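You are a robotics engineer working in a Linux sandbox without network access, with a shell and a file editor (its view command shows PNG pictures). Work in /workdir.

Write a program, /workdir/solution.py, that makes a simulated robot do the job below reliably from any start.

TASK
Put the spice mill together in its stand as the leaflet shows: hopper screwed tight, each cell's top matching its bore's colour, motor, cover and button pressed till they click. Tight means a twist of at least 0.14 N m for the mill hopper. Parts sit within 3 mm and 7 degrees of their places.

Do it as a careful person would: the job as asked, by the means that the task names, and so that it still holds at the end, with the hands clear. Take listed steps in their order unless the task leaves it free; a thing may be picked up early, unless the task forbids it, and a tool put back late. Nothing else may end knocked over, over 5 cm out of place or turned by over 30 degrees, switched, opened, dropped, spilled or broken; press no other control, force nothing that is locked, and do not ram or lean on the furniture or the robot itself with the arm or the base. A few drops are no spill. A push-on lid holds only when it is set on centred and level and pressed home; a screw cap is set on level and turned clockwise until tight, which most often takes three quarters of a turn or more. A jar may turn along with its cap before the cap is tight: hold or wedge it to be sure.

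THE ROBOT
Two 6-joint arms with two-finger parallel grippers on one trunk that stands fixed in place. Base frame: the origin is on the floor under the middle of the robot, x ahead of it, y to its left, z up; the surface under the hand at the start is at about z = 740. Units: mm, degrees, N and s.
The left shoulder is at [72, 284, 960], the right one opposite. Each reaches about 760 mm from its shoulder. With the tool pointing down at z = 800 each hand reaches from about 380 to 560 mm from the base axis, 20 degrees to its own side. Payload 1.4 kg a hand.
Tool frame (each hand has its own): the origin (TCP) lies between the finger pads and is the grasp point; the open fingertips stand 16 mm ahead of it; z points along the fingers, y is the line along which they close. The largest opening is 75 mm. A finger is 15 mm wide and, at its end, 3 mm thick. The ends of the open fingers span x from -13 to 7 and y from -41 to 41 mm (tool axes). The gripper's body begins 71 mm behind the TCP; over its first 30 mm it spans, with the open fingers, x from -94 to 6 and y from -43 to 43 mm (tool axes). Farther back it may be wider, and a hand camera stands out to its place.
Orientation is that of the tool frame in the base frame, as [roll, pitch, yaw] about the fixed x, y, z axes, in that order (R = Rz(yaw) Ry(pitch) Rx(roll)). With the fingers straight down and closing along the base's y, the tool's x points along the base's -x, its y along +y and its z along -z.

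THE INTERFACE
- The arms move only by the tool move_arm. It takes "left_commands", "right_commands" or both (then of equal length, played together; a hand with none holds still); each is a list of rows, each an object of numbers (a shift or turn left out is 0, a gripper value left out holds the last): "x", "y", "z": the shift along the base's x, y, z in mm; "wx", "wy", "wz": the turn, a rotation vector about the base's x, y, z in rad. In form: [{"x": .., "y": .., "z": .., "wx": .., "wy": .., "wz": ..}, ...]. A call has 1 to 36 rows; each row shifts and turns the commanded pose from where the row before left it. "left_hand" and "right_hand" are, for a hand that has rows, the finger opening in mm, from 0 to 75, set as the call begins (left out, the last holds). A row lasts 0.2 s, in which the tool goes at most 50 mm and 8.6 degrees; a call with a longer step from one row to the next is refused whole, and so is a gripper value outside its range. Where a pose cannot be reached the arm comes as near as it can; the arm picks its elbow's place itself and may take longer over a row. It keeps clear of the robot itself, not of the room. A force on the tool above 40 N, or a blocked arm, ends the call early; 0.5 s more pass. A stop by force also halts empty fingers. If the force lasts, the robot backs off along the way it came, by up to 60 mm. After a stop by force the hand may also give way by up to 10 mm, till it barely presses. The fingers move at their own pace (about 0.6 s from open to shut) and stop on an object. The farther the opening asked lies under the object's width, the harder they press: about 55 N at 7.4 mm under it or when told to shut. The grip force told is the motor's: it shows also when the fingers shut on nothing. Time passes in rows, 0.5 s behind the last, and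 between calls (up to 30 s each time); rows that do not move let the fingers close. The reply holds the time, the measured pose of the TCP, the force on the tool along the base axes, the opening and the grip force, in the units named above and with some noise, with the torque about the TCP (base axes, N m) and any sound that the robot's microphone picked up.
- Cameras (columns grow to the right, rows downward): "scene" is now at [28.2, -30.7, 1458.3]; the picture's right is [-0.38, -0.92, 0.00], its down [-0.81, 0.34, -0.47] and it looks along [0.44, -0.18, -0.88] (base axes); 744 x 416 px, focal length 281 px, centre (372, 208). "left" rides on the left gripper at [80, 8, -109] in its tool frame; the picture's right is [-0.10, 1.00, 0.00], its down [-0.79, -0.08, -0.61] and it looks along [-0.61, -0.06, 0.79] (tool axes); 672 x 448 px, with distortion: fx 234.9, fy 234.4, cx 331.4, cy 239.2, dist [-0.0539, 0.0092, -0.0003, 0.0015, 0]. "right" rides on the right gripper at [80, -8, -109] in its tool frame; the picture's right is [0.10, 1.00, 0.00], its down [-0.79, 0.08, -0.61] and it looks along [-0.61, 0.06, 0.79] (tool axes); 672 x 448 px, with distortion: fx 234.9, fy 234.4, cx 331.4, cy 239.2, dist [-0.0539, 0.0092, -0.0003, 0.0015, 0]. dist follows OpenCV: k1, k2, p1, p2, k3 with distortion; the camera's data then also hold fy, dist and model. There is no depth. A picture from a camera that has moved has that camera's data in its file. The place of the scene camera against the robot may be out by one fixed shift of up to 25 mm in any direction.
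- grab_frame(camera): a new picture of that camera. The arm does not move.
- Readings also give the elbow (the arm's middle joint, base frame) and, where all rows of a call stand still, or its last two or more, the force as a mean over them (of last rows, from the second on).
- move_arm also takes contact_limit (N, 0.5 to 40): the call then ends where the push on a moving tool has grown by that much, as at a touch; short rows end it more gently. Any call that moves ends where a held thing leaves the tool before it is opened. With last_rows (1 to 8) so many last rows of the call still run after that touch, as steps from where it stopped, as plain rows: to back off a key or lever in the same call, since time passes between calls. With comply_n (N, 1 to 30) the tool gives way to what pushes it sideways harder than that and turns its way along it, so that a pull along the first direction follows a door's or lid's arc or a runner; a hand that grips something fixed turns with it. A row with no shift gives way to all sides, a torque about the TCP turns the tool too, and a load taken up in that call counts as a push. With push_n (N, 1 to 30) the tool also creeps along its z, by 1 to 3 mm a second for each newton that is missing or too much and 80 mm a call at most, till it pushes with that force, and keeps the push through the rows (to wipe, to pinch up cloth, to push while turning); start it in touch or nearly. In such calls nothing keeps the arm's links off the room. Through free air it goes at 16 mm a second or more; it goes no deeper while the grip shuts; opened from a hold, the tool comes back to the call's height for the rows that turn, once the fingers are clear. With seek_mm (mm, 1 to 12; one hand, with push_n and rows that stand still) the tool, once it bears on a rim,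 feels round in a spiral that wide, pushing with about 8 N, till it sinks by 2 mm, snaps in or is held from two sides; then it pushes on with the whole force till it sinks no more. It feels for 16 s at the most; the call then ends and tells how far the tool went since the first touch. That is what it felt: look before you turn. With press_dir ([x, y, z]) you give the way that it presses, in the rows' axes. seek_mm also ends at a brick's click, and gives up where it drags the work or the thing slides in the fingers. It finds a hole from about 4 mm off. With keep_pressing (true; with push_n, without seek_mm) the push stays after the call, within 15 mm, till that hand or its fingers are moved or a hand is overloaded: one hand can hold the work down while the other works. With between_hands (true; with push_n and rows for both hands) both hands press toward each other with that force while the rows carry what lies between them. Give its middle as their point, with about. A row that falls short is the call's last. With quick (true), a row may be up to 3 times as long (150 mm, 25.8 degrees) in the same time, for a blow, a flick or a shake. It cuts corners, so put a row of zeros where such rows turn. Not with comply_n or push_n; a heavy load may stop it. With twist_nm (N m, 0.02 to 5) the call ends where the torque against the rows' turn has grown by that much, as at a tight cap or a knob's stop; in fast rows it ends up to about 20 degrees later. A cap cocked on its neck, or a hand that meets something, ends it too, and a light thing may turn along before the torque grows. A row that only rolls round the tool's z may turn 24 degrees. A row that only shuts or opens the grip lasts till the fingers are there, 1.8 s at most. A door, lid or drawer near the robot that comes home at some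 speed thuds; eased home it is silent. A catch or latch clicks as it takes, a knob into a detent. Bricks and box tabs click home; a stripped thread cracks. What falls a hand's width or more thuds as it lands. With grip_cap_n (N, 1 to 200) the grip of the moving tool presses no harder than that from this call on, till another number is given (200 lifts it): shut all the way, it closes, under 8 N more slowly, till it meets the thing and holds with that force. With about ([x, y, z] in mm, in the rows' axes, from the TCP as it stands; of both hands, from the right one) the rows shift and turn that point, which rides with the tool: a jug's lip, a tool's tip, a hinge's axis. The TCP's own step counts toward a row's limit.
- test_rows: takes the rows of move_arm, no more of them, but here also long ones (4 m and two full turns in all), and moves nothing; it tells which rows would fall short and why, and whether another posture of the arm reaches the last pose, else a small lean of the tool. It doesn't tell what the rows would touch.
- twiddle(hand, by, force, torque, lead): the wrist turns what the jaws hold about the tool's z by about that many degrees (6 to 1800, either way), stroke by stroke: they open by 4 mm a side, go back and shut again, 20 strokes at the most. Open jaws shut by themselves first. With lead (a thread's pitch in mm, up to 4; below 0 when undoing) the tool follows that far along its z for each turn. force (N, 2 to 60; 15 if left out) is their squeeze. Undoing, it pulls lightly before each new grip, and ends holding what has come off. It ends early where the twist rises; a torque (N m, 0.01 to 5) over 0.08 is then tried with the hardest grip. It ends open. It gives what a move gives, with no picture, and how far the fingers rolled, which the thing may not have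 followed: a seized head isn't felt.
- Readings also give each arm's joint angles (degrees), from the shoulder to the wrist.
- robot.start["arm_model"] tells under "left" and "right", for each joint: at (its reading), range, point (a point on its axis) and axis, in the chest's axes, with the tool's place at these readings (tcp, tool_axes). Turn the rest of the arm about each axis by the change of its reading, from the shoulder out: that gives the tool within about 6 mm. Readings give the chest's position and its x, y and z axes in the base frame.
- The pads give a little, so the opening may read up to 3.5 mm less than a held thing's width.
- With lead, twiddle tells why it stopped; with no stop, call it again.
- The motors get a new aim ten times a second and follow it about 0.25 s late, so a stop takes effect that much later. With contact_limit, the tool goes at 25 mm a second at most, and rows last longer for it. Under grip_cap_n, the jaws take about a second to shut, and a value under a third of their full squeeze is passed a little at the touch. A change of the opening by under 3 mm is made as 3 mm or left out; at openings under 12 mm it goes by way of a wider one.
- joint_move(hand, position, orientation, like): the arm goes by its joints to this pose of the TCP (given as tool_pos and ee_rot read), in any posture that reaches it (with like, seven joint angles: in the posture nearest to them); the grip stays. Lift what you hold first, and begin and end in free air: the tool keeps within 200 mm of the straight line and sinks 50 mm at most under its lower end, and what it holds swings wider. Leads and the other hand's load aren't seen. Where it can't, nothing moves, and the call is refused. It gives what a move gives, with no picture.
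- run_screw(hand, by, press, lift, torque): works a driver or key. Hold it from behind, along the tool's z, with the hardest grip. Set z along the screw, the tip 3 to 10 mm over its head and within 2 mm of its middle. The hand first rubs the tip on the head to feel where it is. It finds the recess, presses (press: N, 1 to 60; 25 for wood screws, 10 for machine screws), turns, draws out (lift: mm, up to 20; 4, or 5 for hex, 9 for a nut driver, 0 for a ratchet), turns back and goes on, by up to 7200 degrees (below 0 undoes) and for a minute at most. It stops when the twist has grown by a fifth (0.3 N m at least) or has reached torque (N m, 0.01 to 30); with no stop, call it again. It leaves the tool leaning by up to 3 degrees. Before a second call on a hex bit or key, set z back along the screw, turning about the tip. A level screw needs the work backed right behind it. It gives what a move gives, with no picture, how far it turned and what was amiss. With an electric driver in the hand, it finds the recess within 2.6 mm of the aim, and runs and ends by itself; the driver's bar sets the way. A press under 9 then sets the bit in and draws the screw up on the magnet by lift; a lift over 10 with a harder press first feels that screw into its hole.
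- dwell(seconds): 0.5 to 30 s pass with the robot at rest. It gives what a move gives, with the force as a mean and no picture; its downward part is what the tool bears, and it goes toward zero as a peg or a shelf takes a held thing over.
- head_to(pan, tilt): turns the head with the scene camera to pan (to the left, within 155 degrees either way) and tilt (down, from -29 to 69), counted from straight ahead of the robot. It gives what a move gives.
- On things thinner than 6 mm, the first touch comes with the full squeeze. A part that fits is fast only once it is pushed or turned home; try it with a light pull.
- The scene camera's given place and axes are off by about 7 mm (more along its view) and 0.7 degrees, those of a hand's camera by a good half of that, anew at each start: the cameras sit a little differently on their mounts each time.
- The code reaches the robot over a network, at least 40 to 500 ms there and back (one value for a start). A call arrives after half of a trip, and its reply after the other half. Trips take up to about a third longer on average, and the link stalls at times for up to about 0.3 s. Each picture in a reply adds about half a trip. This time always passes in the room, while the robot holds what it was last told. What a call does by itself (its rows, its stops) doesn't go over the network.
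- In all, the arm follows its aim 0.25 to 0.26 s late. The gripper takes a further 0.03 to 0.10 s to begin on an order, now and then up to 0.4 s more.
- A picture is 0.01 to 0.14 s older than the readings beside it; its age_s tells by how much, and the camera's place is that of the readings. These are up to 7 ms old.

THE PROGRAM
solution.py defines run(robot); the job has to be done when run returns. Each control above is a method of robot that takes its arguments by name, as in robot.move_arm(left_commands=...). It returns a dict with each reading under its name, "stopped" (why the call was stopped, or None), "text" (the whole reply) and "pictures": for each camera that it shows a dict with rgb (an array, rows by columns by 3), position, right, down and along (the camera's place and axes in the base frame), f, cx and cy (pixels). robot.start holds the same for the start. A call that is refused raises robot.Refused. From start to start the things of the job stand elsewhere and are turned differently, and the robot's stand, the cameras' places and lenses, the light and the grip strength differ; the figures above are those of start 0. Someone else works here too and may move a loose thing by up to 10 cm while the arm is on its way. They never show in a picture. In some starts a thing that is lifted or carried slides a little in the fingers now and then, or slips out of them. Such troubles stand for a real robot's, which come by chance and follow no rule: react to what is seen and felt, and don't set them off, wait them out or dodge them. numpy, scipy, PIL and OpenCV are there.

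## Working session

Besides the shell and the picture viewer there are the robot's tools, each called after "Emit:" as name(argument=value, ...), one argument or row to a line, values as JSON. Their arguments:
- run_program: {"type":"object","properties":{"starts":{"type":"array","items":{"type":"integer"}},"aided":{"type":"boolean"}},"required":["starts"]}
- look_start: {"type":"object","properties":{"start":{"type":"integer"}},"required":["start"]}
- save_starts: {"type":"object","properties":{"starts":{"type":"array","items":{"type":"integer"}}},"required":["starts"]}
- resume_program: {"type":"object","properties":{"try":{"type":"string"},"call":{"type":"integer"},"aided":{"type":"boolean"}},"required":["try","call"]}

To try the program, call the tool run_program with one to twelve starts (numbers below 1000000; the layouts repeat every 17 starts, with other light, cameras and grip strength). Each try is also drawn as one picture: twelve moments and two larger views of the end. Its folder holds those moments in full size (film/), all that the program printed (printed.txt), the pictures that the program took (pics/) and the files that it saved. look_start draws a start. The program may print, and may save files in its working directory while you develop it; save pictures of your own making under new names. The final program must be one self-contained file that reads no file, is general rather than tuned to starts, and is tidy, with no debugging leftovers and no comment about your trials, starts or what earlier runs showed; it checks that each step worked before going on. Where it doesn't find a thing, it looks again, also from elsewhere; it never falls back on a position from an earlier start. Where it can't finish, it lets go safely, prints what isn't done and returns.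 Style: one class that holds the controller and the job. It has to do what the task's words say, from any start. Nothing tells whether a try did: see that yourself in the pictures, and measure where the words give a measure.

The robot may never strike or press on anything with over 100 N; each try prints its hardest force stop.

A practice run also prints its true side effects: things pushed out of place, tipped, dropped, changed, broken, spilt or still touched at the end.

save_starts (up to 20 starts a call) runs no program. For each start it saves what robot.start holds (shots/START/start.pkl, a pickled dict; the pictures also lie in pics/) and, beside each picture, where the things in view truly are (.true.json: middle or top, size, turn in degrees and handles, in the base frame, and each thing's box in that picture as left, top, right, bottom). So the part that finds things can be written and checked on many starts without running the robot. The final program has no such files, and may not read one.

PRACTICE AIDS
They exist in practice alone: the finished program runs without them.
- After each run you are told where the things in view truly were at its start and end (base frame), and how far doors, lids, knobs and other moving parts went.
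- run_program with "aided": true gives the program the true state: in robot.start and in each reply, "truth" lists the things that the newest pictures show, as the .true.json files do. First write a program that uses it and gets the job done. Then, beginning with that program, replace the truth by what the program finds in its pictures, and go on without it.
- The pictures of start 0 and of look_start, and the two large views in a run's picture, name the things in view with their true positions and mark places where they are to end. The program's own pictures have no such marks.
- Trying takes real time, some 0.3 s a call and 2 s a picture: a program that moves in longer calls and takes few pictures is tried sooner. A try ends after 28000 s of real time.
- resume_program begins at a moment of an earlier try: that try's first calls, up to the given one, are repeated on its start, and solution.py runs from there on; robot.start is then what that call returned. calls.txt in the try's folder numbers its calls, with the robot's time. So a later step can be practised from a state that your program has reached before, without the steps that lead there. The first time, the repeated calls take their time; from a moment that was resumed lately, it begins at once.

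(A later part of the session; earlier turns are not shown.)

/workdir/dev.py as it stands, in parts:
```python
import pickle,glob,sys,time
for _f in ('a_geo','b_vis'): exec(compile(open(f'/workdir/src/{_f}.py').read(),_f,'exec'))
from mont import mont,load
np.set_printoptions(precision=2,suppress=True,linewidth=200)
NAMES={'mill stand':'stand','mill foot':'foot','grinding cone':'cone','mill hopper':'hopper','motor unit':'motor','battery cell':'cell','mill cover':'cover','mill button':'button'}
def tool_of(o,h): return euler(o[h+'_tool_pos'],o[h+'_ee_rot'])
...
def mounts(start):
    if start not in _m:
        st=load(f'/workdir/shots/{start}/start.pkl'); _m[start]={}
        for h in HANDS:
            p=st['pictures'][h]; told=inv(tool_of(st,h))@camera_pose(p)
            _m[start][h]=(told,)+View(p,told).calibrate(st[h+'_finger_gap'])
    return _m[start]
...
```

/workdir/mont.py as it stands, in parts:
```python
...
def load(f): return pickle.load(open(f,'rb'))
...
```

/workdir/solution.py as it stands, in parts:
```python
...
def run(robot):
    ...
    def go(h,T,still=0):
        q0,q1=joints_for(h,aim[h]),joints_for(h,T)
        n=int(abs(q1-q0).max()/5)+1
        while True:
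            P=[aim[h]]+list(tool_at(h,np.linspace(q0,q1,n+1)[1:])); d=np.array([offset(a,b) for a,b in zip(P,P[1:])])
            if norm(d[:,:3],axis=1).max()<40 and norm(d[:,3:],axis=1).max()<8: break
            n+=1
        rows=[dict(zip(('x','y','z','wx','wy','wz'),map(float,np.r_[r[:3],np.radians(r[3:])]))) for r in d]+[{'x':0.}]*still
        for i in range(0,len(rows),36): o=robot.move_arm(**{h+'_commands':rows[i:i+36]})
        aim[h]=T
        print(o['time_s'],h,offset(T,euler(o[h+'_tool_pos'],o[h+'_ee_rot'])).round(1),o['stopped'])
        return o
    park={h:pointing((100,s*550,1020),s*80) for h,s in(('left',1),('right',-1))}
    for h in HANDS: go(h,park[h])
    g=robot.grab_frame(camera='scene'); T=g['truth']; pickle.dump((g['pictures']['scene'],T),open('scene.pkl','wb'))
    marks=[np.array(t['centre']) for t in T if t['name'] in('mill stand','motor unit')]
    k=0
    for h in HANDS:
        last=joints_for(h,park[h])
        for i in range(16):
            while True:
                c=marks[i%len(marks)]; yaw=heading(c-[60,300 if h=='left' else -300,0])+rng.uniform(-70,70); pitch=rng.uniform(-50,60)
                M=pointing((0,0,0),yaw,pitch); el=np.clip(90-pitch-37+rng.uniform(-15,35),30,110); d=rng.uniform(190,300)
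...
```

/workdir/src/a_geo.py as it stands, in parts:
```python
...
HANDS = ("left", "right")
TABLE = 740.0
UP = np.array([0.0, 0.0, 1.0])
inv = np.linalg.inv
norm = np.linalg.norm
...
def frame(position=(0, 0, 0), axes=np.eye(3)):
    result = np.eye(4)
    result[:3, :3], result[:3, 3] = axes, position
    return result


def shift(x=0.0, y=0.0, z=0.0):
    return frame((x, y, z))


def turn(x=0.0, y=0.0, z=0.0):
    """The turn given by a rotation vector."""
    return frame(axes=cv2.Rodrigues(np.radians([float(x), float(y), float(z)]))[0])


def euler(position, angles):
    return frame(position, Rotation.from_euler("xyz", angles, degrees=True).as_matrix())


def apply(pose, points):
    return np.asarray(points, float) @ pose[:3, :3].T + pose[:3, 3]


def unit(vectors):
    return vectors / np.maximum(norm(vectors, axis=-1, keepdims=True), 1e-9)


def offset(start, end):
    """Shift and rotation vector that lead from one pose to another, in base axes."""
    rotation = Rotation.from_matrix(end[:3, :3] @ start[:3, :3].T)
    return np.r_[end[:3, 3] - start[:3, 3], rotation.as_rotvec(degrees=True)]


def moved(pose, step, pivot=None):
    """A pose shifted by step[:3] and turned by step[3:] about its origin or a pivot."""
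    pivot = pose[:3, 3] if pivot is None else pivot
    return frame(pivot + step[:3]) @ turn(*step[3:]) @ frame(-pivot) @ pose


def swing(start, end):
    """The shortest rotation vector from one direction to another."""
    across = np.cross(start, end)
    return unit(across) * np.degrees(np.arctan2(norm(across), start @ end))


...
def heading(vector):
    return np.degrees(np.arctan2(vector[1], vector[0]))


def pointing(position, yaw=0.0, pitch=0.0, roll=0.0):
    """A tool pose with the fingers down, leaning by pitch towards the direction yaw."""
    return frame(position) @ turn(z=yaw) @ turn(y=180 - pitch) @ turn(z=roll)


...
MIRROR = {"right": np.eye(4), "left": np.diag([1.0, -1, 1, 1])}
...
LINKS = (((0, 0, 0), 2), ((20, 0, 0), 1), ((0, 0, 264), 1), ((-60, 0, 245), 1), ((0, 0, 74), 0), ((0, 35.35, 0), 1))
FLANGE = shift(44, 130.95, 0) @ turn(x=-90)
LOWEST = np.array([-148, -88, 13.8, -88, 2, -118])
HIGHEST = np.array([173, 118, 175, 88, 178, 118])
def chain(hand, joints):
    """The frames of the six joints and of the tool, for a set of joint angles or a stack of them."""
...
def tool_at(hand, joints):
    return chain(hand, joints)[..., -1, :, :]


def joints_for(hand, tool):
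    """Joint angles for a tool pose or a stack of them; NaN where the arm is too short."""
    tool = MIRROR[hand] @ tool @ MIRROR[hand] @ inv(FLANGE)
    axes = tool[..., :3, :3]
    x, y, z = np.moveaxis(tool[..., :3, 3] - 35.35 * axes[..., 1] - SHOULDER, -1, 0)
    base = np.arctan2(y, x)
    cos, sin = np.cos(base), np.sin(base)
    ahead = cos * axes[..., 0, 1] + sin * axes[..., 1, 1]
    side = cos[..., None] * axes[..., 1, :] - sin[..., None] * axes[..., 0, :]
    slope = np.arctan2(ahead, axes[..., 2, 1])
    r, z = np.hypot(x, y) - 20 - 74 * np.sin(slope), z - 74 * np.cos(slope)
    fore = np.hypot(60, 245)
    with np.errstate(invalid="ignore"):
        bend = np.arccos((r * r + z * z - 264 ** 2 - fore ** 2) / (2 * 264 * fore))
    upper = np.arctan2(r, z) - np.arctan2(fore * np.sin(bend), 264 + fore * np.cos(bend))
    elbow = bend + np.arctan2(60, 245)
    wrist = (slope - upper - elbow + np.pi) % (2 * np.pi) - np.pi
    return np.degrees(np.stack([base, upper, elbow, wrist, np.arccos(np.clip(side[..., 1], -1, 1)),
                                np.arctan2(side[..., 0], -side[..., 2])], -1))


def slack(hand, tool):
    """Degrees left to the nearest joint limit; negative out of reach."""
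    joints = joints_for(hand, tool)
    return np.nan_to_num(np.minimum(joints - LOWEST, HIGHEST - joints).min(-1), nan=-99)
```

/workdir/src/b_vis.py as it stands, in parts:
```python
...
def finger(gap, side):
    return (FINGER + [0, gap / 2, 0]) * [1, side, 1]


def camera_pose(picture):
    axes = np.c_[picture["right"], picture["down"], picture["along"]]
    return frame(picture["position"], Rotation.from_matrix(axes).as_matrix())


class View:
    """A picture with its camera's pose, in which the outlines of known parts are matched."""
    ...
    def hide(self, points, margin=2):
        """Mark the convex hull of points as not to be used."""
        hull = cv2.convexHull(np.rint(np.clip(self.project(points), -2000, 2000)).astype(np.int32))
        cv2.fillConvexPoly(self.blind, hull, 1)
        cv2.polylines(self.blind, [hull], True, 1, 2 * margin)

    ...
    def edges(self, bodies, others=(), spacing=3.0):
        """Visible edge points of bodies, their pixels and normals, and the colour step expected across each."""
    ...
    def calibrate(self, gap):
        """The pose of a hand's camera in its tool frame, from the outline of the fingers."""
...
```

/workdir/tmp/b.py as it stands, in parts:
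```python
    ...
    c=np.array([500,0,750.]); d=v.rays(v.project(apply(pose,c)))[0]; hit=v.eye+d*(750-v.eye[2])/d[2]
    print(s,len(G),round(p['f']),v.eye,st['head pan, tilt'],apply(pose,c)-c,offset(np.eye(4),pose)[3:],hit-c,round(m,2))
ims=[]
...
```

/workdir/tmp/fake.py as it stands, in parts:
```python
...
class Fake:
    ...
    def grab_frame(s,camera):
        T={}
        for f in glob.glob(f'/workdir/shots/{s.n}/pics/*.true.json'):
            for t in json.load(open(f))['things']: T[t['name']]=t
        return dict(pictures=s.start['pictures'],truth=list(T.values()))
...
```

View /workdir/tmp/a.png

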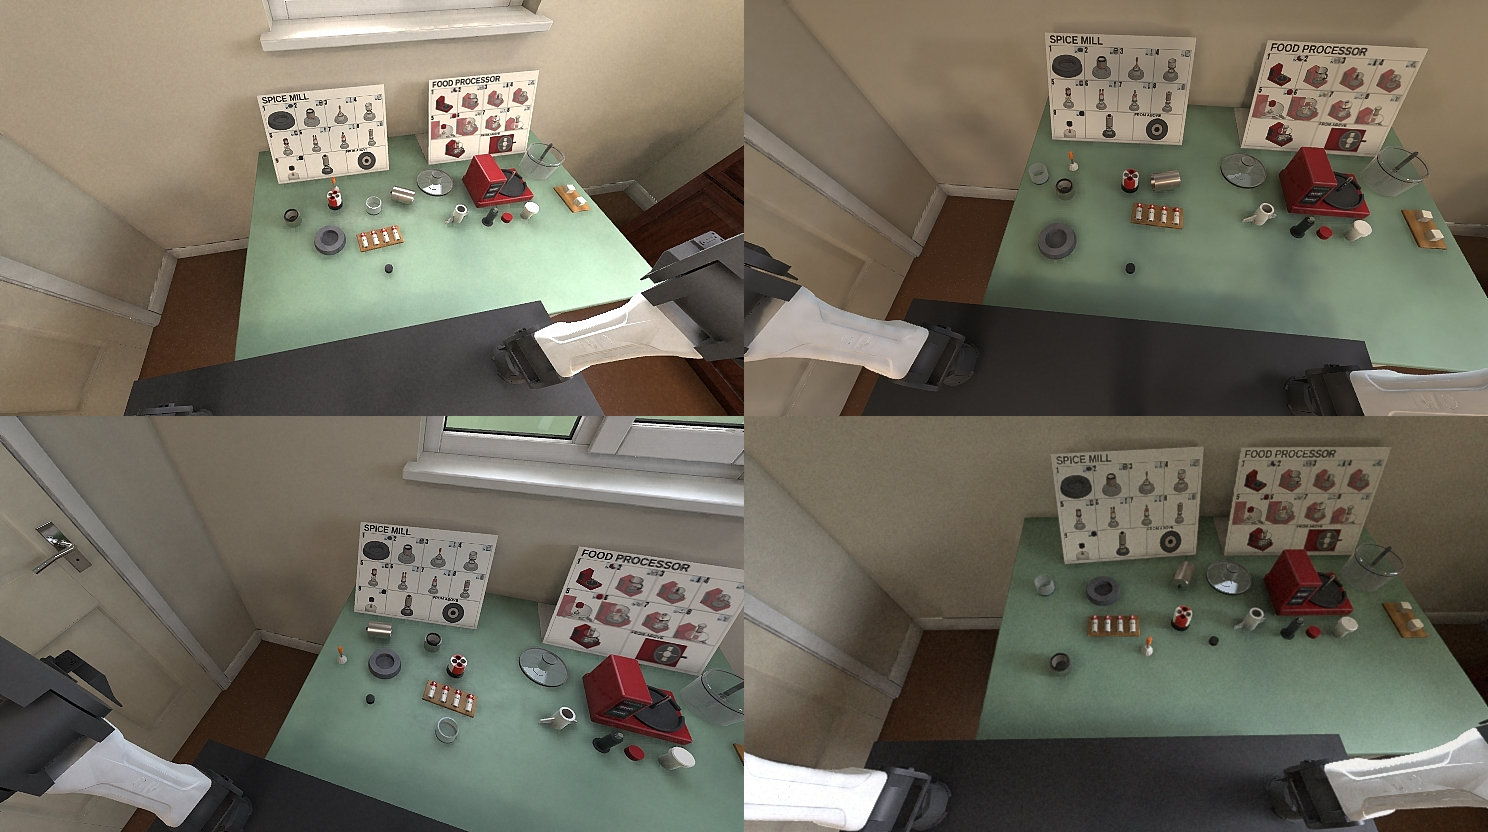

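```bash
cd /workdir/src && python - <<'E'
s=open('a_geo.py').read()
s=s.replace('''    with np.errstate(invalid="ignore"):
        bend = np.arccos((r * r + z * z - 264 ** 2 - fore ** 2) / (2 * 264 * fore))
''','''    stretch = (r * r + z * z - 264 ** 2 - fore ** 2) / (2 * 264 * fore)
    bend = np.arccos(np.clip(stretch, -1, 1))
''').replace("elbow = bend + np.arctan2(60, 245)","elbow = bend + np.arctan2(60, 245) - np.clip(stretch - 1, 0, 0.3)")
s=s.replace("; NaN where the arm is too short.","; the elbow is past its limit where the arm is too short.")
s=s.replace("return np.nan_to_num(np.minimum(joints - LOWEST, HIGHEST - joints).min(-1), nan=-99)","return np.minimum(joints - LOWEST, HIGHEST - joints).min(-1)")
s=s.replace("LOWEST = np.array([-148, -88, 13.8, -88, 2, -118])","LOWEST = np.array([-148, -88, 20, -88, 2, -118])")
s=s.replace('''def apply(pose, points):
    return np.asarray(points, float) @ pose[:3, :3].T + pose[:3, 3]
''','''def apply(pose, points):
    """Points carried by a pose, or by each of a stack of poses."""
    turned = np.asarray(points, float) @ np.swapaxes(pose[..., :3, :3], -1, -2)
    return turned + (pose[:3, 3] if pose.ndim == 2 else pose[..., None, :3, 3])
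''')
s=s.replace('''    pivot = pose[:3, 3] if pivot is None else pivot
    return frame(pivot + step[:3]) @ turn(*step[3:]) @ frame(-pivot) @ pose
''','''    spin, result = Rotation.from_rotvec(step[..., 3:], degrees=True).as_matrix(), np.array(pose)
    result[..., :3, :3] = spin @ pose[..., :3, :3]
    result[..., :3, 3] += step[..., :3]
    if pivot is not None:
        result[:3, 3] += (spin - np.eye(3)) @ (pose[:3, 3] - pivot)
    return result
''')
s+='''
def jacobian(hand, tool):
    """How the tool shifts and turns for each degree of each joint."""
    frames = chain(hand, joints_for(hand, tool))
    axes = np.stack([frames[..., index, :3, axis] for index, (_, axis) in enumerate(LINKS)], -2)
    levers = frames[..., 6:, :3, 3] - frames[..., :6, :3, 3]
    return np.swapaxes(np.concatenate([np.radians(np.cross(axes, levers)), axes], -1), -1, -2)


def error_map(hand, tool):
    """The error of a read tool pose per unit of six joint offsets and of six local shifts and turns."""
    usual = jacobian(hand, MIRROR[hand] @ pointing((430, -50, 800), 35) @ MIRROR[hand])
    by_joints = jacobian(hand, tool) - usual * np.repeat([1, 0], 3)[:, None]
    return np.concatenate([by_joints, np.broadcast_to(np.eye(6), by_joints.shape)], -1)

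'''
open('a_geo.py','w').write(s)
E
cat > c_plan.py <<'E'

# ---------------------------------------------------------------- bulk and grasps

RADIUS["board"], HEIGHT["board"] = 36, 7        # the cells' rest, as a disc under each cell
GRIPPER = np.array(
    [[x, y, -85, 21] for x in (-78, -44, -10) for y in (-28, 0, 28)]
    + [[-44, 0, z, 38] for z in (-120, -150)] + [[10, 0, -115, 15], [45, 0, -115, 15], [84, 0, -115, 21]], float)
ANCHOR = np.array([0.0, 0, 8])                  # the point between the pads that is put on a part's axis
GRIP_HEIGHT = {"stand": 18, "foot": 29, "cone": 51, "hopper": 23, "motor": 38, "cell": 25, "cover": 48, "button": 0}
WALL = 37                                       # radius of the middle of the stand's wall
WIDTH = {"stand": 22, "foot": 51, "cone": 12, "hopper": 50, "motor": 44.4, "cell": 14, "cover": 51, "button": 24}
OPENING = {"stand": 38, "foot": 75, "cone": 40, "hopper": 75, "motor": 72, "cell": 28, "cover": 75, "button": 50}


def kind(name):
    return name.rstrip("0123456789")


def middle(name, pose):
    return apply(pose, [0, 0, HEIGHT[kind(name)] / 2])


def hand_balls(gap, load=None):
    """Balls (x, y, z, radius) in the tool frame that cover the hand and its load, a (name, pose) pair."""
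    balls = [GRIPPER]
    for side in (-1, 1):
        back, heel, tip, edge, waist, knuckle, root, far = finger(gap, side)
        for ends in ((heel, back), (tip, edge), (edge, waist), (waist, knuckle), (back, far),
                     (heel + [0, 3 * side, 0], (root + far) / 2)):
            balls.append(np.c_[np.linspace(*ends, 5), np.zeros(5)])
    if load:
        radius, height = RADIUS[kind(load[0])], HEIGHT[kind(load[0])]
        rims = [(radius * np.cos(a), radius * np.sin(a), z) for a in np.arange(8) * np.pi / 4
                for z in (0, height / 2, height)]
        balls.append(np.c_[apply(load[1], rims), np.zeros(len(rims))])
    return np.vstack(balls)


def arm_balls(hand, joints, carried):
    """Centres and radii of balls that cover an arm and the balls it carries, for a stack of joint angles."""
    frames = chain(hand, joints)
    spots = frames[:, :, :3, 3]
    links = np.stack([spots[:, index] + share * (spots[:, index + 1] - spots[:, index])
                      for index, shares in ((1, (0.5, 0.75)), (2, (0, 0.25, 0.5, 0.75)), (3, (0,)), (4, (0, 1)))
                      for share in shares], 1)
    return (np.concatenate([links, apply(frames[:, -1], carried[:, :3])], 1),
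            np.r_[np.full(links.shape[1], 50), carried[:, 3]])


def distance_to(name, pose, points):
    """Signed distance of points from the cylinder round a thing."""
    local = apply(inv(pose), points)
    out = np.hypot(local[..., 0], local[..., 1]) - RADIUS[kind(name)]
    over = np.maximum(-local[..., 2], local[..., 2] - HEIGHT[kind(name)])
    return np.hypot(np.maximum(out, 0), np.maximum(over, 0)) + np.minimum(np.maximum(out, over), 0)


def backed(tool, distance):
    """The tool drawn back and up from a grasp, within the plane of its pads."""
    across, along = tool[..., :3, 1], tool[..., :3, 2]
    result = np.array(tool)
    result[..., :3, 3] += distance * unit(unit(UP - across * across[..., 2:]) - along)
    return result


def grasps(name, pose):
    """Tool poses that would hold a standing or lying part, and what speaks against each."""
    part, axis, tools, costs = kind(name), pose[:3, 2], [], []
    if abs(axis[2]) > 0.7:
        ways = [(yaw, pitch, 0) for yaw in range(0, 360, 10) for pitch in (-30, -15, 0, 10, 20, 30, 38, 45, 50, 55, 60)]
    else:
        ways = [(heading(axis) + flip, pitch, lean) for flip in (0, 180) for pitch in range(-50, 51, 10)
                for lean in ((0, -15, 15, -30, 30) if RADIUS[part] > 20 else (0,))]
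    floor = middle(name, pose)[2] - 5 if part == "cell" and abs(axis[2]) < 0.7 else TABLE + 3
    for yaw, pitch, lean in ways:
        for side in (-WALL, WALL) if part == "stand" else (0,):
            tool = frame(apply(pose, [0, 0, GRIP_HEIGHT[part]])) @ turn(z=yaw) @ shift(y=side) @ turn(x=lean)
            tool = tool @ turn(y=180 - pitch) @ frame(-ANCHOR)
            tips = apply(tool, np.vstack([finger(OPENING[part], way)[:4] for way in (-1, 1)]))
            lowest = apply(pose, [0, 0, 12])[2] if part == "stand" else floor
            rise = max(lowest - tips[:, 2].min(), 0) / np.cos(np.radians(lean))
            tools.append(frame(rise * turn(z=yaw)[:3, :3] @ turn(x=lean)[:3, 2]) @ tool)
            costs.append((pitch / 40) ** 2 + (lean / 20) ** 2 + (pitch < 0) * 0.3)
    return np.array(tools), np.array(costs)

E
cat > d_job.py <<'E'

# ---------------------------------------------------------------- the job

SEAT = {"stand": 0, "foot": 8, "cone": 14, "hopper": 44, "motor": 79, "cell": 97, "cover": 89, "button": 163}
MOUTH = {"foot": 22, "cone": 52, "hopper": 52, "motor": 84, "cell": 137, "cover": 150, "button": 171}
PARK = {hand: MIRROR[hand] @ pointing((130, -540, 1020), -75) @ MIRROR[hand] for hand in HANDS}
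OTHER = {"left": "right", "right": "left"}
STILL = {"x": 0.0}
DRIFT = np.diag([0] * 6 + [1.5, 1.5, 1.5, 0.3, 0.3, 0.3]) ** 2     # change of an arm's error over 100 mm


class Setback(Exception):
    """A step did not work out and has to be tried again."""


class MillJob:
    def __init__(self, robot):
        self.robot, self.state = robot, robot.start
        self.aim = {hand: self.read(hand) for hand in HANDS}
        self.error = {hand: np.zeros(12) for hand in HANDS}
        self.doubt = {hand: np.diag([0.5, 0.8, 0.8, 2, 1.3, 2, 4, 4, 5, 0.5, 0.5, 0.5]) ** 2 for hand in HANDS}
        self.last_look = dict(self.aim)
        self.load = dict.fromkeys(HANDS)
        self.things, self.unsure, self.built = {}, {}, []
        self.random = np.random.default_rng(0)
        self.told, self.mount = {}, {}
        for hand in HANDS:
            picture = robot.start["pictures"][hand]
            self.told[hand] = inv(self.read(hand)) @ camera_pose(picture)
            self.mount[hand] = View(picture, self.told[hand]).calibrate(self.gap(hand))[0]

    # ------------------------------------------------------------ readings

    def read(self, hand):
        return euler(self.state[hand + "_tool_pos"], self.state[hand + "_ee_rot"])

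    def gap(self, hand):
        return self.state[hand + "_finger_gap"]

    def actual(self, hand, reading=None):
        """Where the tool truly is at a reading, as far as the pictures have told."""
        reading = self.read(hand) if reading is None else reading
        return moved(reading, error_map(hand, reading) @ self.error[hand])

    def reading(self, hand, tool):
        """What the arm has to read for the tool to be truly at a pose."""
        rough = moved(tool, -error_map(hand, tool) @ self.error[hand])
        return moved(tool, -error_map(hand, rough) @ self.error[hand])

    # ------------------------------------------------------------ moving

    def call(self, control, **arguments):
        self.state = getattr(self.robot, control)(**arguments)
        return self.state["stopped"]

    def play(self, hand, readings, rest=0, **options):
        """Lead the arm through these readings; tells why it was stopped, if it was."""
        steps = [offset(one, other) for one, other in zip([self.aim[hand], *readings], readings)]
        rows = [dict(zip(("x", "y", "z", "wx", "wy", "wz"), np.r_[step[:3], np.radians(step[3:])].tolist()))
                for step in steps] + [STILL] * rest
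        for first in range(0, len(rows), 36):
            stopped = self.call("move_arm", **{hand + "_commands": rows[first:first + 36]}, **options)
            if stopped or "push_n" in options:
                self.aim[hand] = self.read(hand)
                return stopped
        self.aim[hand] = readings[-1] if len(readings) else self.aim[hand]
        return None

    def line(self, hand, tool, pace=15.0, rest=0, **options):
        """Move the tool straight to a pose, by pace mm a row at most."""
        start, goal = self.aim[hand], self.reading(hand, tool)
        step = offset(start, goal)
        bend = abs(joints_for(hand, goal) - joints_for(hand, start)).max()
        count = int(max(norm(step[:3]) / pace, norm(step[3:]) / 5, bend / 4)) + 1
        return self.play(hand, [moved(start, step * share / count) for share in range(1, count + 1)], rest, **options)

    def grip(self, hand, opening):
        self.play(hand, [], 1, **{hand + "_hand": float(opening)})

    def clearance(self, hand, joints, carried, skip=()):
        """The least distance of arm and carried balls from table, things and other arm, for a stack of joints."""
        centres, radii = arm_balls(hand, joints, carried)
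        room = np.minimum(centres[..., 2] - TABLE, self.distance_to_unknown(centres))
        for name, pose in self.things.items():
            if name not in skip:
                room = np.minimum(room, distance_to(name, pose, centres))
        other = OTHER[hand]
        spots, sizes = arm_balls(other, joints_for(other, self.read(other))[None],
                                 hand_balls(self.gap(other), self.load[other]))
        for spot, size in zip(spots[0, ::2], sizes[::2]):
            room = np.minimum(room, norm(centres - spot, axis=-1) - size - 10)
        return (room - radii).min(1)

    def distance_to_unknown(self, points):
        return np.maximum(points[..., 2] - 900, np.minimum(points[..., 0] - 140, 730 - points[..., 0]))

    def travel(self, hand, tool, rest=0):
        """Take the arm through free air to a pose."""
        goal = self.reading(hand, tool)
        ends = joints_for(hand, np.array([self.aim[hand], goal]))
        carried = hand_balls(self.gap(hand), self.load[hand])
        tight = self.clearance(hand, ends, carried) - 2

        def fill(corners, degrees):
            return np.vstack([np.linspace(one, other, int(abs(other - one).max() / degrees) + 2)[1:]
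                              for one, other in zip(corners, corners[1:])])

        def margin(corners):
            path = fill(corners, 3)
            away = abs(path[:, None] - ends).max(2)
            return (self.clearance(hand, path, carried) - np.minimum((tight + away).min(1), 30)).min()

        routes = [ends]
        for _ in range(300):
            shares = np.sort(self.random.uniform(0, 1, self.random.integers(1, 3)))[:, None]
            raised = self.random.normal([0, -1, 0.4, 0.3, 0, 0], [0.4, 0.6, 0.8, 0.8, 0.5, 0.5], (len(shares), 6))
            via = ends[0] + shares * (ends[1] - ends[0]) + raised * self.random.uniform(5, 40)
            routes.append([ends[0], *np.clip(via, LOWEST + 10, HIGHEST - 10), ends[1]])
        routes.sort(key=lambda corners: norm(np.diff(corners, axis=0), axis=1).sum())
        route = next((corners for corners in routes if margin(corners) >= 0), None)
        if route is None:
            raise Setback("no free way for the " + hand + " arm")
        path, readings = fill(route, 0.5), [self.aim[hand]]
        poses, last = tool_at(hand, path), ends[0]
        for joints, pose in zip(path[:-1], poses):
            step = offset(readings[-1], pose)
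            if norm(step[:3]) > 32 or norm(step[3:]) > 6.5 or abs(joints - last).max() > 5.5:
                readings.append(pose)
                last = joints
        if self.play(hand, readings[1:] + [goal], rest):
            raise Setback("the " + hand + " arm was stopped on its way")

    def park(self, hand):
        if norm(self.aim[hand][:3, 3] - PARK[hand][:3, 3]) > 40:
            self.travel(hand, PARK[hand])

    # ------------------------------------------------------------ looking with a hand's camera

    def view(self, hand):
        picture = self.robot.grab_frame(camera=hand)["pictures"][hand]
        reading = camera_pose(picture) @ inv(self.told[hand])
        gone = offset(self.last_look[hand], reading)
        self.doubt[hand] = self.doubt[hand] + DRIFT * min(0.15 + norm(gone[:3]) / 100 + norm(gone[3:]) / 30, 2)
        self.last_look[hand] = reading
        tool = self.actual(hand, reading)
        view = View(picture, tool @ self.mount[hand])
        for side in (-1, 1):
            view.hide(apply(tool, finger(self.gap(hand), side)))
        view.hide(apply(tool, PALM))
        return view

    def bodies(self, hand, view, but=()):
        """All parts that could hide something in a view."""
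        poses = dict(self.things)
        if self.load[hand]:
            poses[self.load[hand][0]] = view.pose @ inv(self.mount[hand]) @ self.load[hand][1]
        return [(kind(name), pose) for name, pose in poses.items() if name not in but and kind(name) in PROFILES]

    def locate(self, hand, view, names):
        """Find parts that stand together; corrects both their place and the arm's error. Gives the match."""
        guess = self.things[names[0]]
        group = [(kind(name), inv(guess) @ self.things[name]) for name in names]
        pivot = np.mean([middle(name, self.things[name]) for name in names], 0)
        lever = np.eye(6)
        lever[:3, 3:] = np.radians(np.cross(pivot - self.last_look[hand][:3, 3], np.eye(3)))
        effect = -lever @ error_map(hand, self.last_look[hand])
        own = np.diag(self.unsure[names[0]]) ** 2
        spread = effect @ self.doubt[hand] @ effect.T + own
        pose, match, left = view.fit(group, guess, spread, self.bodies(hand, view, names))
        if match < 0.33:
            return match
        local = frame(apply(inv(guess), pivot))
        gain = self.doubt[hand] @ effect.T @ inv(spread)
        self.error[hand] = self.error[hand] + gain @ offset(guess @ local, pose @ local)
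        self.doubt[hand] = self.doubt[hand] - gain @ (spread - left) @ gain.T
        camera = self.actual(hand, self.last_look[hand]) @ self.mount[hand]
        for name, (_, place) in zip(names, group):
            self.things[name] = camera @ inv(view.pose) @ pose @ place
            self.unsure[name] = np.array([3, 3, 0.5, 0.3, 0.3, 3])
        view.pose, view.eye = camera, camera[:3, 3]
        return match

    def check_load(self, hand, view):
        """Measure how the held part sits in the fingers. Gives the match."""
        name, place = self.load[hand]
        tool = view.pose @ inv(self.mount[hand])
        axes = np.kron(np.eye(2), tool[:3, :3])
        spread = axes @ np.diag([3, 0.7, 3, 1, 4, 1]) ** 2 @ axes.T
        pose, match, _ = view.fit([(kind(name), np.eye(4))], tool @ place, spread, self.bodies(hand, view, [name]))
        if match > 0.33:
            self.load[hand] = name, inv(tool) @ pose
        return match

    # ------------------------------------------------------------ choosing poses

    def strain(self, hand, tools, gap, skip, lifts):
        """What speaks against each tool pose and the way up from it; infinite where it can't be taken."""
        cost = np.zeros(len(tools))
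        for lift in lifts:
            open_ = np.flatnonzero(np.isfinite(cost))
            if not len(open_):
                break
            poses = lift(tools[open_])
            joints = joints_for(hand, self.reading(hand, poses))
            spare = np.minimum(joints - LOWEST, HIGHEST - joints).min(1)
            extra = np.where(spare > 2, (np.maximum(15 - spare, 0) / 8) ** 2, np.inf)
            extra += (np.maximum(55 - joints[:, 2], 0) / 20) ** 2
            near = np.isfinite(extra)
            if near.any():
                room = self.clearance(hand, joints_for(hand, poses[near]), hand_balls(gap), skip)
                extra[near] += np.where(room > 0.5, (np.maximum(12 - room, 0) / 8) ** 2, np.inf)
            cost[open_] = np.maximum(cost[open_], extra)
        return cost

    def placings(self, hand, name, place, seat, rise):
        """Tool poses that put a part, held as place, on a seat in any turn about the vertical, with their costs."""
        centre = frame(middle(name, seat))
        tools = np.array([centre @ turn(z=yaw) @ inv(centre) @ seat @ inv(place) for yaw in range(0, 360, 10)])
        lifts = (lambda poses: poses), (lambda poses: shift(z=rise) @ poses)
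        cost = self.strain(hand, tools, WIDTH[kind(name)] + 5, [name], lifts)
        return tools, cost + (joints_for(hand, tools)[:, 5] / 150) ** 2

    def plan(self, name, seat, rise, hands=HANDS):
        """The hand and grasp by which a part is best taken to a seat, or None."""
        tools, costs = grasps(name, self.things[name])
        lifts = (lambda poses: poses), (lambda poses: backed(poses, 70))
        options = []
        for hand in hands:
            cost = costs + self.strain(hand, tools, OPENING[kind(name)], [name], lifts)
            cost += (joints_for(hand, tools)[:, 5] / 150) ** 2
            options += [(cost[index], hand, index) for index in np.flatnonzero(np.isfinite(cost))]
        best, least = None, np.inf
        for cost, hand, index in sorted(options)[:80]:
            if cost < least:
                cost += self.placings(hand, name, inv(tools[index]) @ self.things[name], seat, rise)[1].min()
                if cost < least:
                    best, least = (hand, tools[index]), cost
        return best

    # ------------------------------------------------------------ handling

    def take(self, name, seat, rise):
        """Pick a part up in a way that lets it be put on the seat; gives the hand."""
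        choice = self.plan(name, seat, rise)
        if not choice:
            raise Setback("no grasp for the " + name)
        hand, tool = choice
        self.park(OTHER[hand])
        self.grip(hand, 75)
        self.travel(hand, backed(tool, 70), 4)
        if self.locate(hand, self.view(hand), [name]) < 0.33:
            raise Setback("the " + name + " is not where it was")
        choice = self.plan(name, seat, rise, [hand])
        if not choice:
            raise Setback("no grasp for the " + name)
        place = inv(choice[1]) @ self.things[name]
        if norm(offset(tool, choice[1])[3:]) > 15:
            self.travel(hand, backed(choice[1], 70))
        self.line(hand, backed(choice[1], 35), rest=4, **{hand + "_hand": OPENING[kind(name)]})
        if self.locate(hand, self.view(hand), [name]) < 0.33:
            raise Setback("the " + name + " is not where it was")
        tool = self.things[name] @ inv(place)
        if self.line(hand, backed(tool, 20)) or self.line(hand, tool, 6, 2, contact_limit=12):
            self.line(hand, backed(tool, 70))
            raise Setback("the fingers met something at the " + name)
        self.reach(hand, tool)
        self.grip(hand, 0)
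        place = inv(self.actual(hand)) @ self.things.pop(name)
        self.load[hand] = name, place
        self.line(hand, backed(shift(z=15) @ tool, 0), 8)
        self.line(hand, backed(shift(z=15) @ tool, 55), rest=3)
        self.check_load(hand, self.view(hand))
        return hand

    def reach(self, hand, tool, tolerance=0.7):
        """Make up for the joints' friction until the tool rests at a pose."""
        goal = self.reading(hand, tool)
        for _ in range(3):
            miss = offset(self.read(hand), goal)
            if norm(miss[:3]) < tolerance:
                break
            self.play(hand, [moved(self.aim[hand], np.r_[0.8 * miss[:3], 0.5 * miss[3:]])], 2)

    def aligned(self, hand, seat):
        """The tool pose nearest to the present one that brings the held part onto a seat."""
        tool = self.actual(hand)
        part = tool @ self.load[hand][1]
        return moved(tool, np.r_[seat[:3, 3] - part[:3, 3], swing(part[:3, 2], seat[:3, 2])], part[:3, 3])

    def bring(self, hand, seat, rise):
        name, place = self.load[hand]
        tools, costs = self.placings(hand, name, place, seat, rise)
        if not np.isfinite(costs.min()):
            raise Setback("no way to set the " + name + " down")
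        self.travel(hand, shift(z=rise) @ tools[costs.argmin()], 4)

    def release(self, hand, opening):
        name, place = self.load[hand]
        self.things[name], self.load[hand] = self.actual(hand) @ place, None
        self.grip(hand, opening)

E
cd .. && cat > devjob.py <<'E'

import pickle, json, traceback, time
np.set_printoptions(precision=1,suppress=True,linewidth=200)
NAMES={'mill stand':'stand','mill foot':'foot','grinding cone':'cone','mill hopper':'hopper','motor unit':'motor','battery cell':'cell','mill cover':'cover','mill button':'button'}
LOG=open('log.txt','w')
def log(*a): print(*a,file=LOG,flush=True)
def true_pose(t):
    n=NAMES[t['name']]; c=np.array(t['centre'])
    if 45<t['tilt']<135:
        a=t['yaw']+(90 if n=='cell' else 180); return frame(c)@turn(z=a)@turn(y=90)@shift(z=-HEIGHT[n]/2)
    return frame(c)@turn(z=t['yaw']+(45 if n=='motor' else 0))@turn(y=180*(t['tilt']>90))@shift(z=-HEIGHT[n]/2)
class Spy:
    def __init__(s,r): s.r=r; s.start=r.start; s.n=0; s.truth=r.start.get('truth'); s.pic=None; s.k=0
    def __getattr__(s,name):
        def f(**k):
            o=getattr(s.r,name)(**k); s.n+=1
            if name=='grab_frame':
                s.truth=o.get('truth'); s.pic=o['pictures'][k['camera']]; log(f'#{s.n} grab',k['camera'],'pic',s.k); s.k+=1
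                return o
            hs=[h for h in HANDS if h+'_commands' in k or k.get('hand')==h]
            extra=[l for l in o['text'].split('\n') if not l.startswith(('left','right','time_s','chest','head pan'))]
            log(f'#{s.n} t{o["time_s"]}',name if name!='move_arm' else '',{a:(len(b) if a.endswith('commands') else b) for a,b in k.items()},
                *[f"{o[h+'_tool_pos']} {o[h+'_ee_rot']} F{o.get(h+'_mean force',o[h+'_ft_force'])} T{o[h+'_torque']} g{o[h+'_finger_gap']}/{o[h+'_grip_force']}".replace(', ',' ') for h in hs],*extra)
            return o
        return f
class Dev(MillJob):
    def tr(s,name,pose):
        T=[t for t in s.robot.truth or [] if NAMES.get(t['name'])==kind(name)]
        if not T: return ''
        c=middle(name,pose); t=min(T,key=lambda t:norm(c-t['centre'])); return f"truth {t['centre']} tilt {t['tilt']} yaw {t['yaw']} est-truth {c-t['centre']}"
    def snap(s,view,bodies,tag):
        k=2; a=cv2.resize(np.clip(view.rgb[:,:,::-1],0,255).astype(np.uint8),None,fx=k,fy=k,interpolation=cv2.INTER_CUBIC)
        P,U,N,S=view.edges(bodies)
        for u,st in zip(U,S): cv2.circle(a,tuple((((u+.5)*k-.5)*16).astype(int).tolist()),12,(0,255,255) if st.any() else (255,255,0),-1,cv2.LINE_AA,4)
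        if view.lens.any(): a=a[::-1,::-1][200:800,370:970].copy()
        cv2.putText(a,f'{s.robot.k-1} {tag}',(5,20),0,.7,(255,255,255),2); cv2.imwrite('v%03d.jpg'%(s.robot.k-1),a)
    def view(s,hand):
        v=super().view(hand)
        pickle.dump(dict(pic=s.robot.pic,pose=v.pose,blind=np.packbits(v.blind),truth=s.robot.truth,things=dict(s.things),load=s.load[hand],mount=s.mount[hand],hand=hand,gap=s.gap(hand)),open('p%03d.pkl'%(s.robot.k-1),'wb'))
        s.shown=[]; s.tags=''
        return v
    def locate(s,hand,view,names,*a,**k):
        old=middle(names[0],s.things[names[0]]); m=super().locate(hand,view,names,*a,**k); p=s.things[names[0]]
        log('   locate',names,'m %.2f'%m,'moved',middle(names[0],p)-old,'axis',np.degrees(p[:3,2]),s.tr(names[0],p),'err',offset(s.read(hand),s.actual(hand)))
        s.shown+=names; s.tags+=' %s %.2f'%(names[0],m); s.redraw(hand,view); return m
    def check_load(s,hand,view,*a,**k):
        old=s.load[hand][1]; m=super().check_load(hand,view,*a,**k); n,pl=s.load[hand]; p=s.actual(hand)@pl; c=shift(z=HEIGHT[kind(n)]/2)
        log('   load',n,'m %.2f'%m,'change',offset(old@c,pl@c),'axis',np.degrees(p[:3,2]),s.tr(n,p))
        s.shown.append(n); s.tags+=' held %.2f'%m; s.redraw(hand,view); return m
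    def redraw(s,hand,view):
        s.snap(view,s.bodies(hand,view,[n for n in s.things if n not in s.shown]),s.tags)
    def cheat(s):
        T=s.robot.grab_frame(camera='scene')['truth']; k=0
        for t in T:
            if t['name'] in NAMES:
                n=NAMES[t['name']]; p=true_pose(t)
                if n=='cell':
                    if t['centre'][2]<760: s.things['board%d'%k]=frame((*t['centre'][:2],TABLE))
                    n+=str(k); k+=1
                s.things[n]=p; s.unsure[n]=np.array([8,8,.5,.3,.3,5])
    def tell(s,tag=''):
        T=s.robot.grab_frame(camera='scene')['truth']
        log('TRUTH',tag,'; '.join(f"{NAMES[t['name']]} {t['centre']} t{t['tilt']} y{t['yaw']}" for t in T if t['name'] in NAMES))
E
cat > exp.py <<'E'
def run(robot):
    s=Dev(Spy(robot))
    try: script(s)
    except Exception: log(traceback.format_exc()); print(traceback.format_exc()[-600:])
def insert(s,name,on,top,limit=10):
    base=frame(np.r_[s.things['stand'][:2,3],TABLE]); seat=base@shift(z=SEAT[name]); rise=top+22-SEAT[name]
    hand=s.take(name,seat,rise); s.bring(hand,seat,rise)
    for k in range(3):
        v=s.view(hand); s.check_load(hand,v); s.locate(hand,v,on)
        seat=s.things[on[0]]@shift(z=SEAT[name]-SEAT[on[0]])
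        log('   rel',(inv(seat)@s.actual(hand)@s.load[hand][1])[:3,3])
        if k<2:
            t=s.aligned(hand,seat@shift(z=MOUTH[name]+5-SEAT[name]))
            s.line(hand,s.aligned(hand,seat@shift(z=(top+10 if k==0 else MOUTH[name]+5)-SEAT[name]))); s.line(hand,t,rest=3); s.reach(hand,t)
    s.line(hand,s.aligned(hand,seat@shift(z=-6)),2,contact_limit=limit)
    log('   rel',(inv(seat)@s.actual(hand)@s.load[hand][1])[:3,3]); s.tell()
    return hand,seat
def script(s):
    for h in HANDS: s.park(h)
    s.cheat()
    seat=frame((330,30,TABLE))
    hand=s.take('stand',seat,60); s.bring(hand,seat,60)
    s.line(hand,s.aligned(hand,seat@shift(z=12))); s.line(hand,s.aligned(hand,seat@shift(z=-10)),3,contact_limit=10)
    s.release(hand,38); s.line(hand,backed(s.actual(hand),70),rest=4); s.things['stand']=seat; s.unsure['stand']=np.array([8,8,.5,.3,.3,5]); s.locate(hand,s.view(hand),['stand'])
    for name,on,top in(('foot',['stand'],22),('cone',['foot','stand'],52),('hopper',['foot','stand','cone'],80)):
        hand,seat=insert(s,name,on,top)
        s.release(hand,OPENING[name]); s.line(hand,backed(s.actual(hand),70),rest=4); s.things[name]=seat; s.locate(hand,s.view(hand),[name]); s.tell(name)
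E
cat > mk.sh <<'E'
#!/bin/bash
cd /workdir; cat src/[a-e]_*.py devjob.py ${1:-exp.py} > solution.py; python -m pyflakes solution.py 2>/dev/null | grep -v "imported but unused"; python -c "import ast;ast.parse(open('solution.py').read())"
E
./mk.sh; sed -i "s/for _f in ('a_geo','b_vis')/for _f in ('a_geo','b_vis','c_plan','d_job')/" dev.py
```

```text
(no output)
```

Emit:
run_program(
  starts=[10],
  aided=true,
)

```text
start 10: the program ran to its end; ended at 159 s after 96 calls; force stops 0; side effects: none; picture: runs/009_start10/film.png
truly, at the start (base frame, mm): mill stand middle [470.0, 41.0, 751.0], turned 109.0 degrees; mill foot middle [566.0, 154.0, 762.0], turned -81.0 degrees; grinding cone middle [678.0, 6.0, 773.0], turned -16.0 degrees; battery cell middle [446.0, -65.0, 755.0], turned -85.0 degrees; battery cell middle [449.0, -98.0, 755.0], turned -85.0 degrees; battery cell middle [452.0, -132.0, 755.0], turned -85.0 degrees; battery cell middle [454.0, -166.0, 755.0], turned -85.0 degrees; mill hopper middle [569.0, -117.0, 760.0], turned 89.0 degrees; motor unit middle [608.0, 11.0, 769.0], turned 109.0 degrees; mill cover middle [595.0, -222.0, 765.0], turned -119.0 degrees; mill button middle [344.0, -121.0, 747.0], turned 76.0 degrees; drive spindle middle [450.0, -483.0, 777.0], turned -90.0 degrees; food pusher middle [450.0, -619.0, 767.0], turned -90.0 degrees; paddle knob middle [450.0, -550.0, 748.0], turned 180.0 degrees; whipping paddle middle [480.0, -385.0, 769.0], turned -75.0 degrees; processor base middle [575.0, -571.0, 807.0], turned -90.0 degrees
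truly, at the end (base frame, mm): mill stand middle [328.0, 34.0, 751.0], turned 103.0 degrees; mill foot middle [327.0, 35.0, 770.0], turned -110.0 degrees; grinding cone middle [327.0, 35.0, 793.0], turned -31.0 degrees; battery cell middle [446.0, -65.0, 755.0], turned -85.0 degrees; battery cell middle [449.0, -98.0, 755.0], turned -85.0 degrees; battery cell middle [452.0, -132.0, 755.0], turned -85.0 degrees; battery cell middle [454.0, -166.0, 755.0], turned -85.0 degrees; mill hopper middle [569.0, -117.0, 760.0], turned 89.0 degrees; motor unit middle [608.0, 11.0, 769.0], turned 109.0 degrees; mill cover middle [595.0, -222.0, 765.0], turned -119.0 degrees; mill button middle [344.0, -121.0, 747.0], turned 76.0 degrees; cell rest middle [450.0, -115.0, 747.0], turned -85.0 degrees; processor lid middle [650.0, -365.0, 765.0], turned 180.0 degrees; whipping paddle middle [480.0, -385.0, 769.0], turned -75.0 degrees; spice mill leaflet middle [839.0, 0.0, 873.0], turned -90.0 degrees; drive spindle middle [450.0, -483.0, 777.0], turned -90.0 degrees
Traceback (most recent call last):
  File "solution.py", line 888, in run
    try: script(s)
         ~~~~~~^^^
  File "solution.py", line 911, in script
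    hand,seat=insert(s,name,on,top)
              ~~~~~~^^^^^^^^^^^^^^^
  File "solution.py", line 892, in insert
    hand=s.take(name,seat,rise); s.bring(hand,seat,rise)
  File "solution.py", line 782, in take
    raise Setback("the " + name + " is not where it was")
<run_path>.Setback: the hopper is not where it was
```

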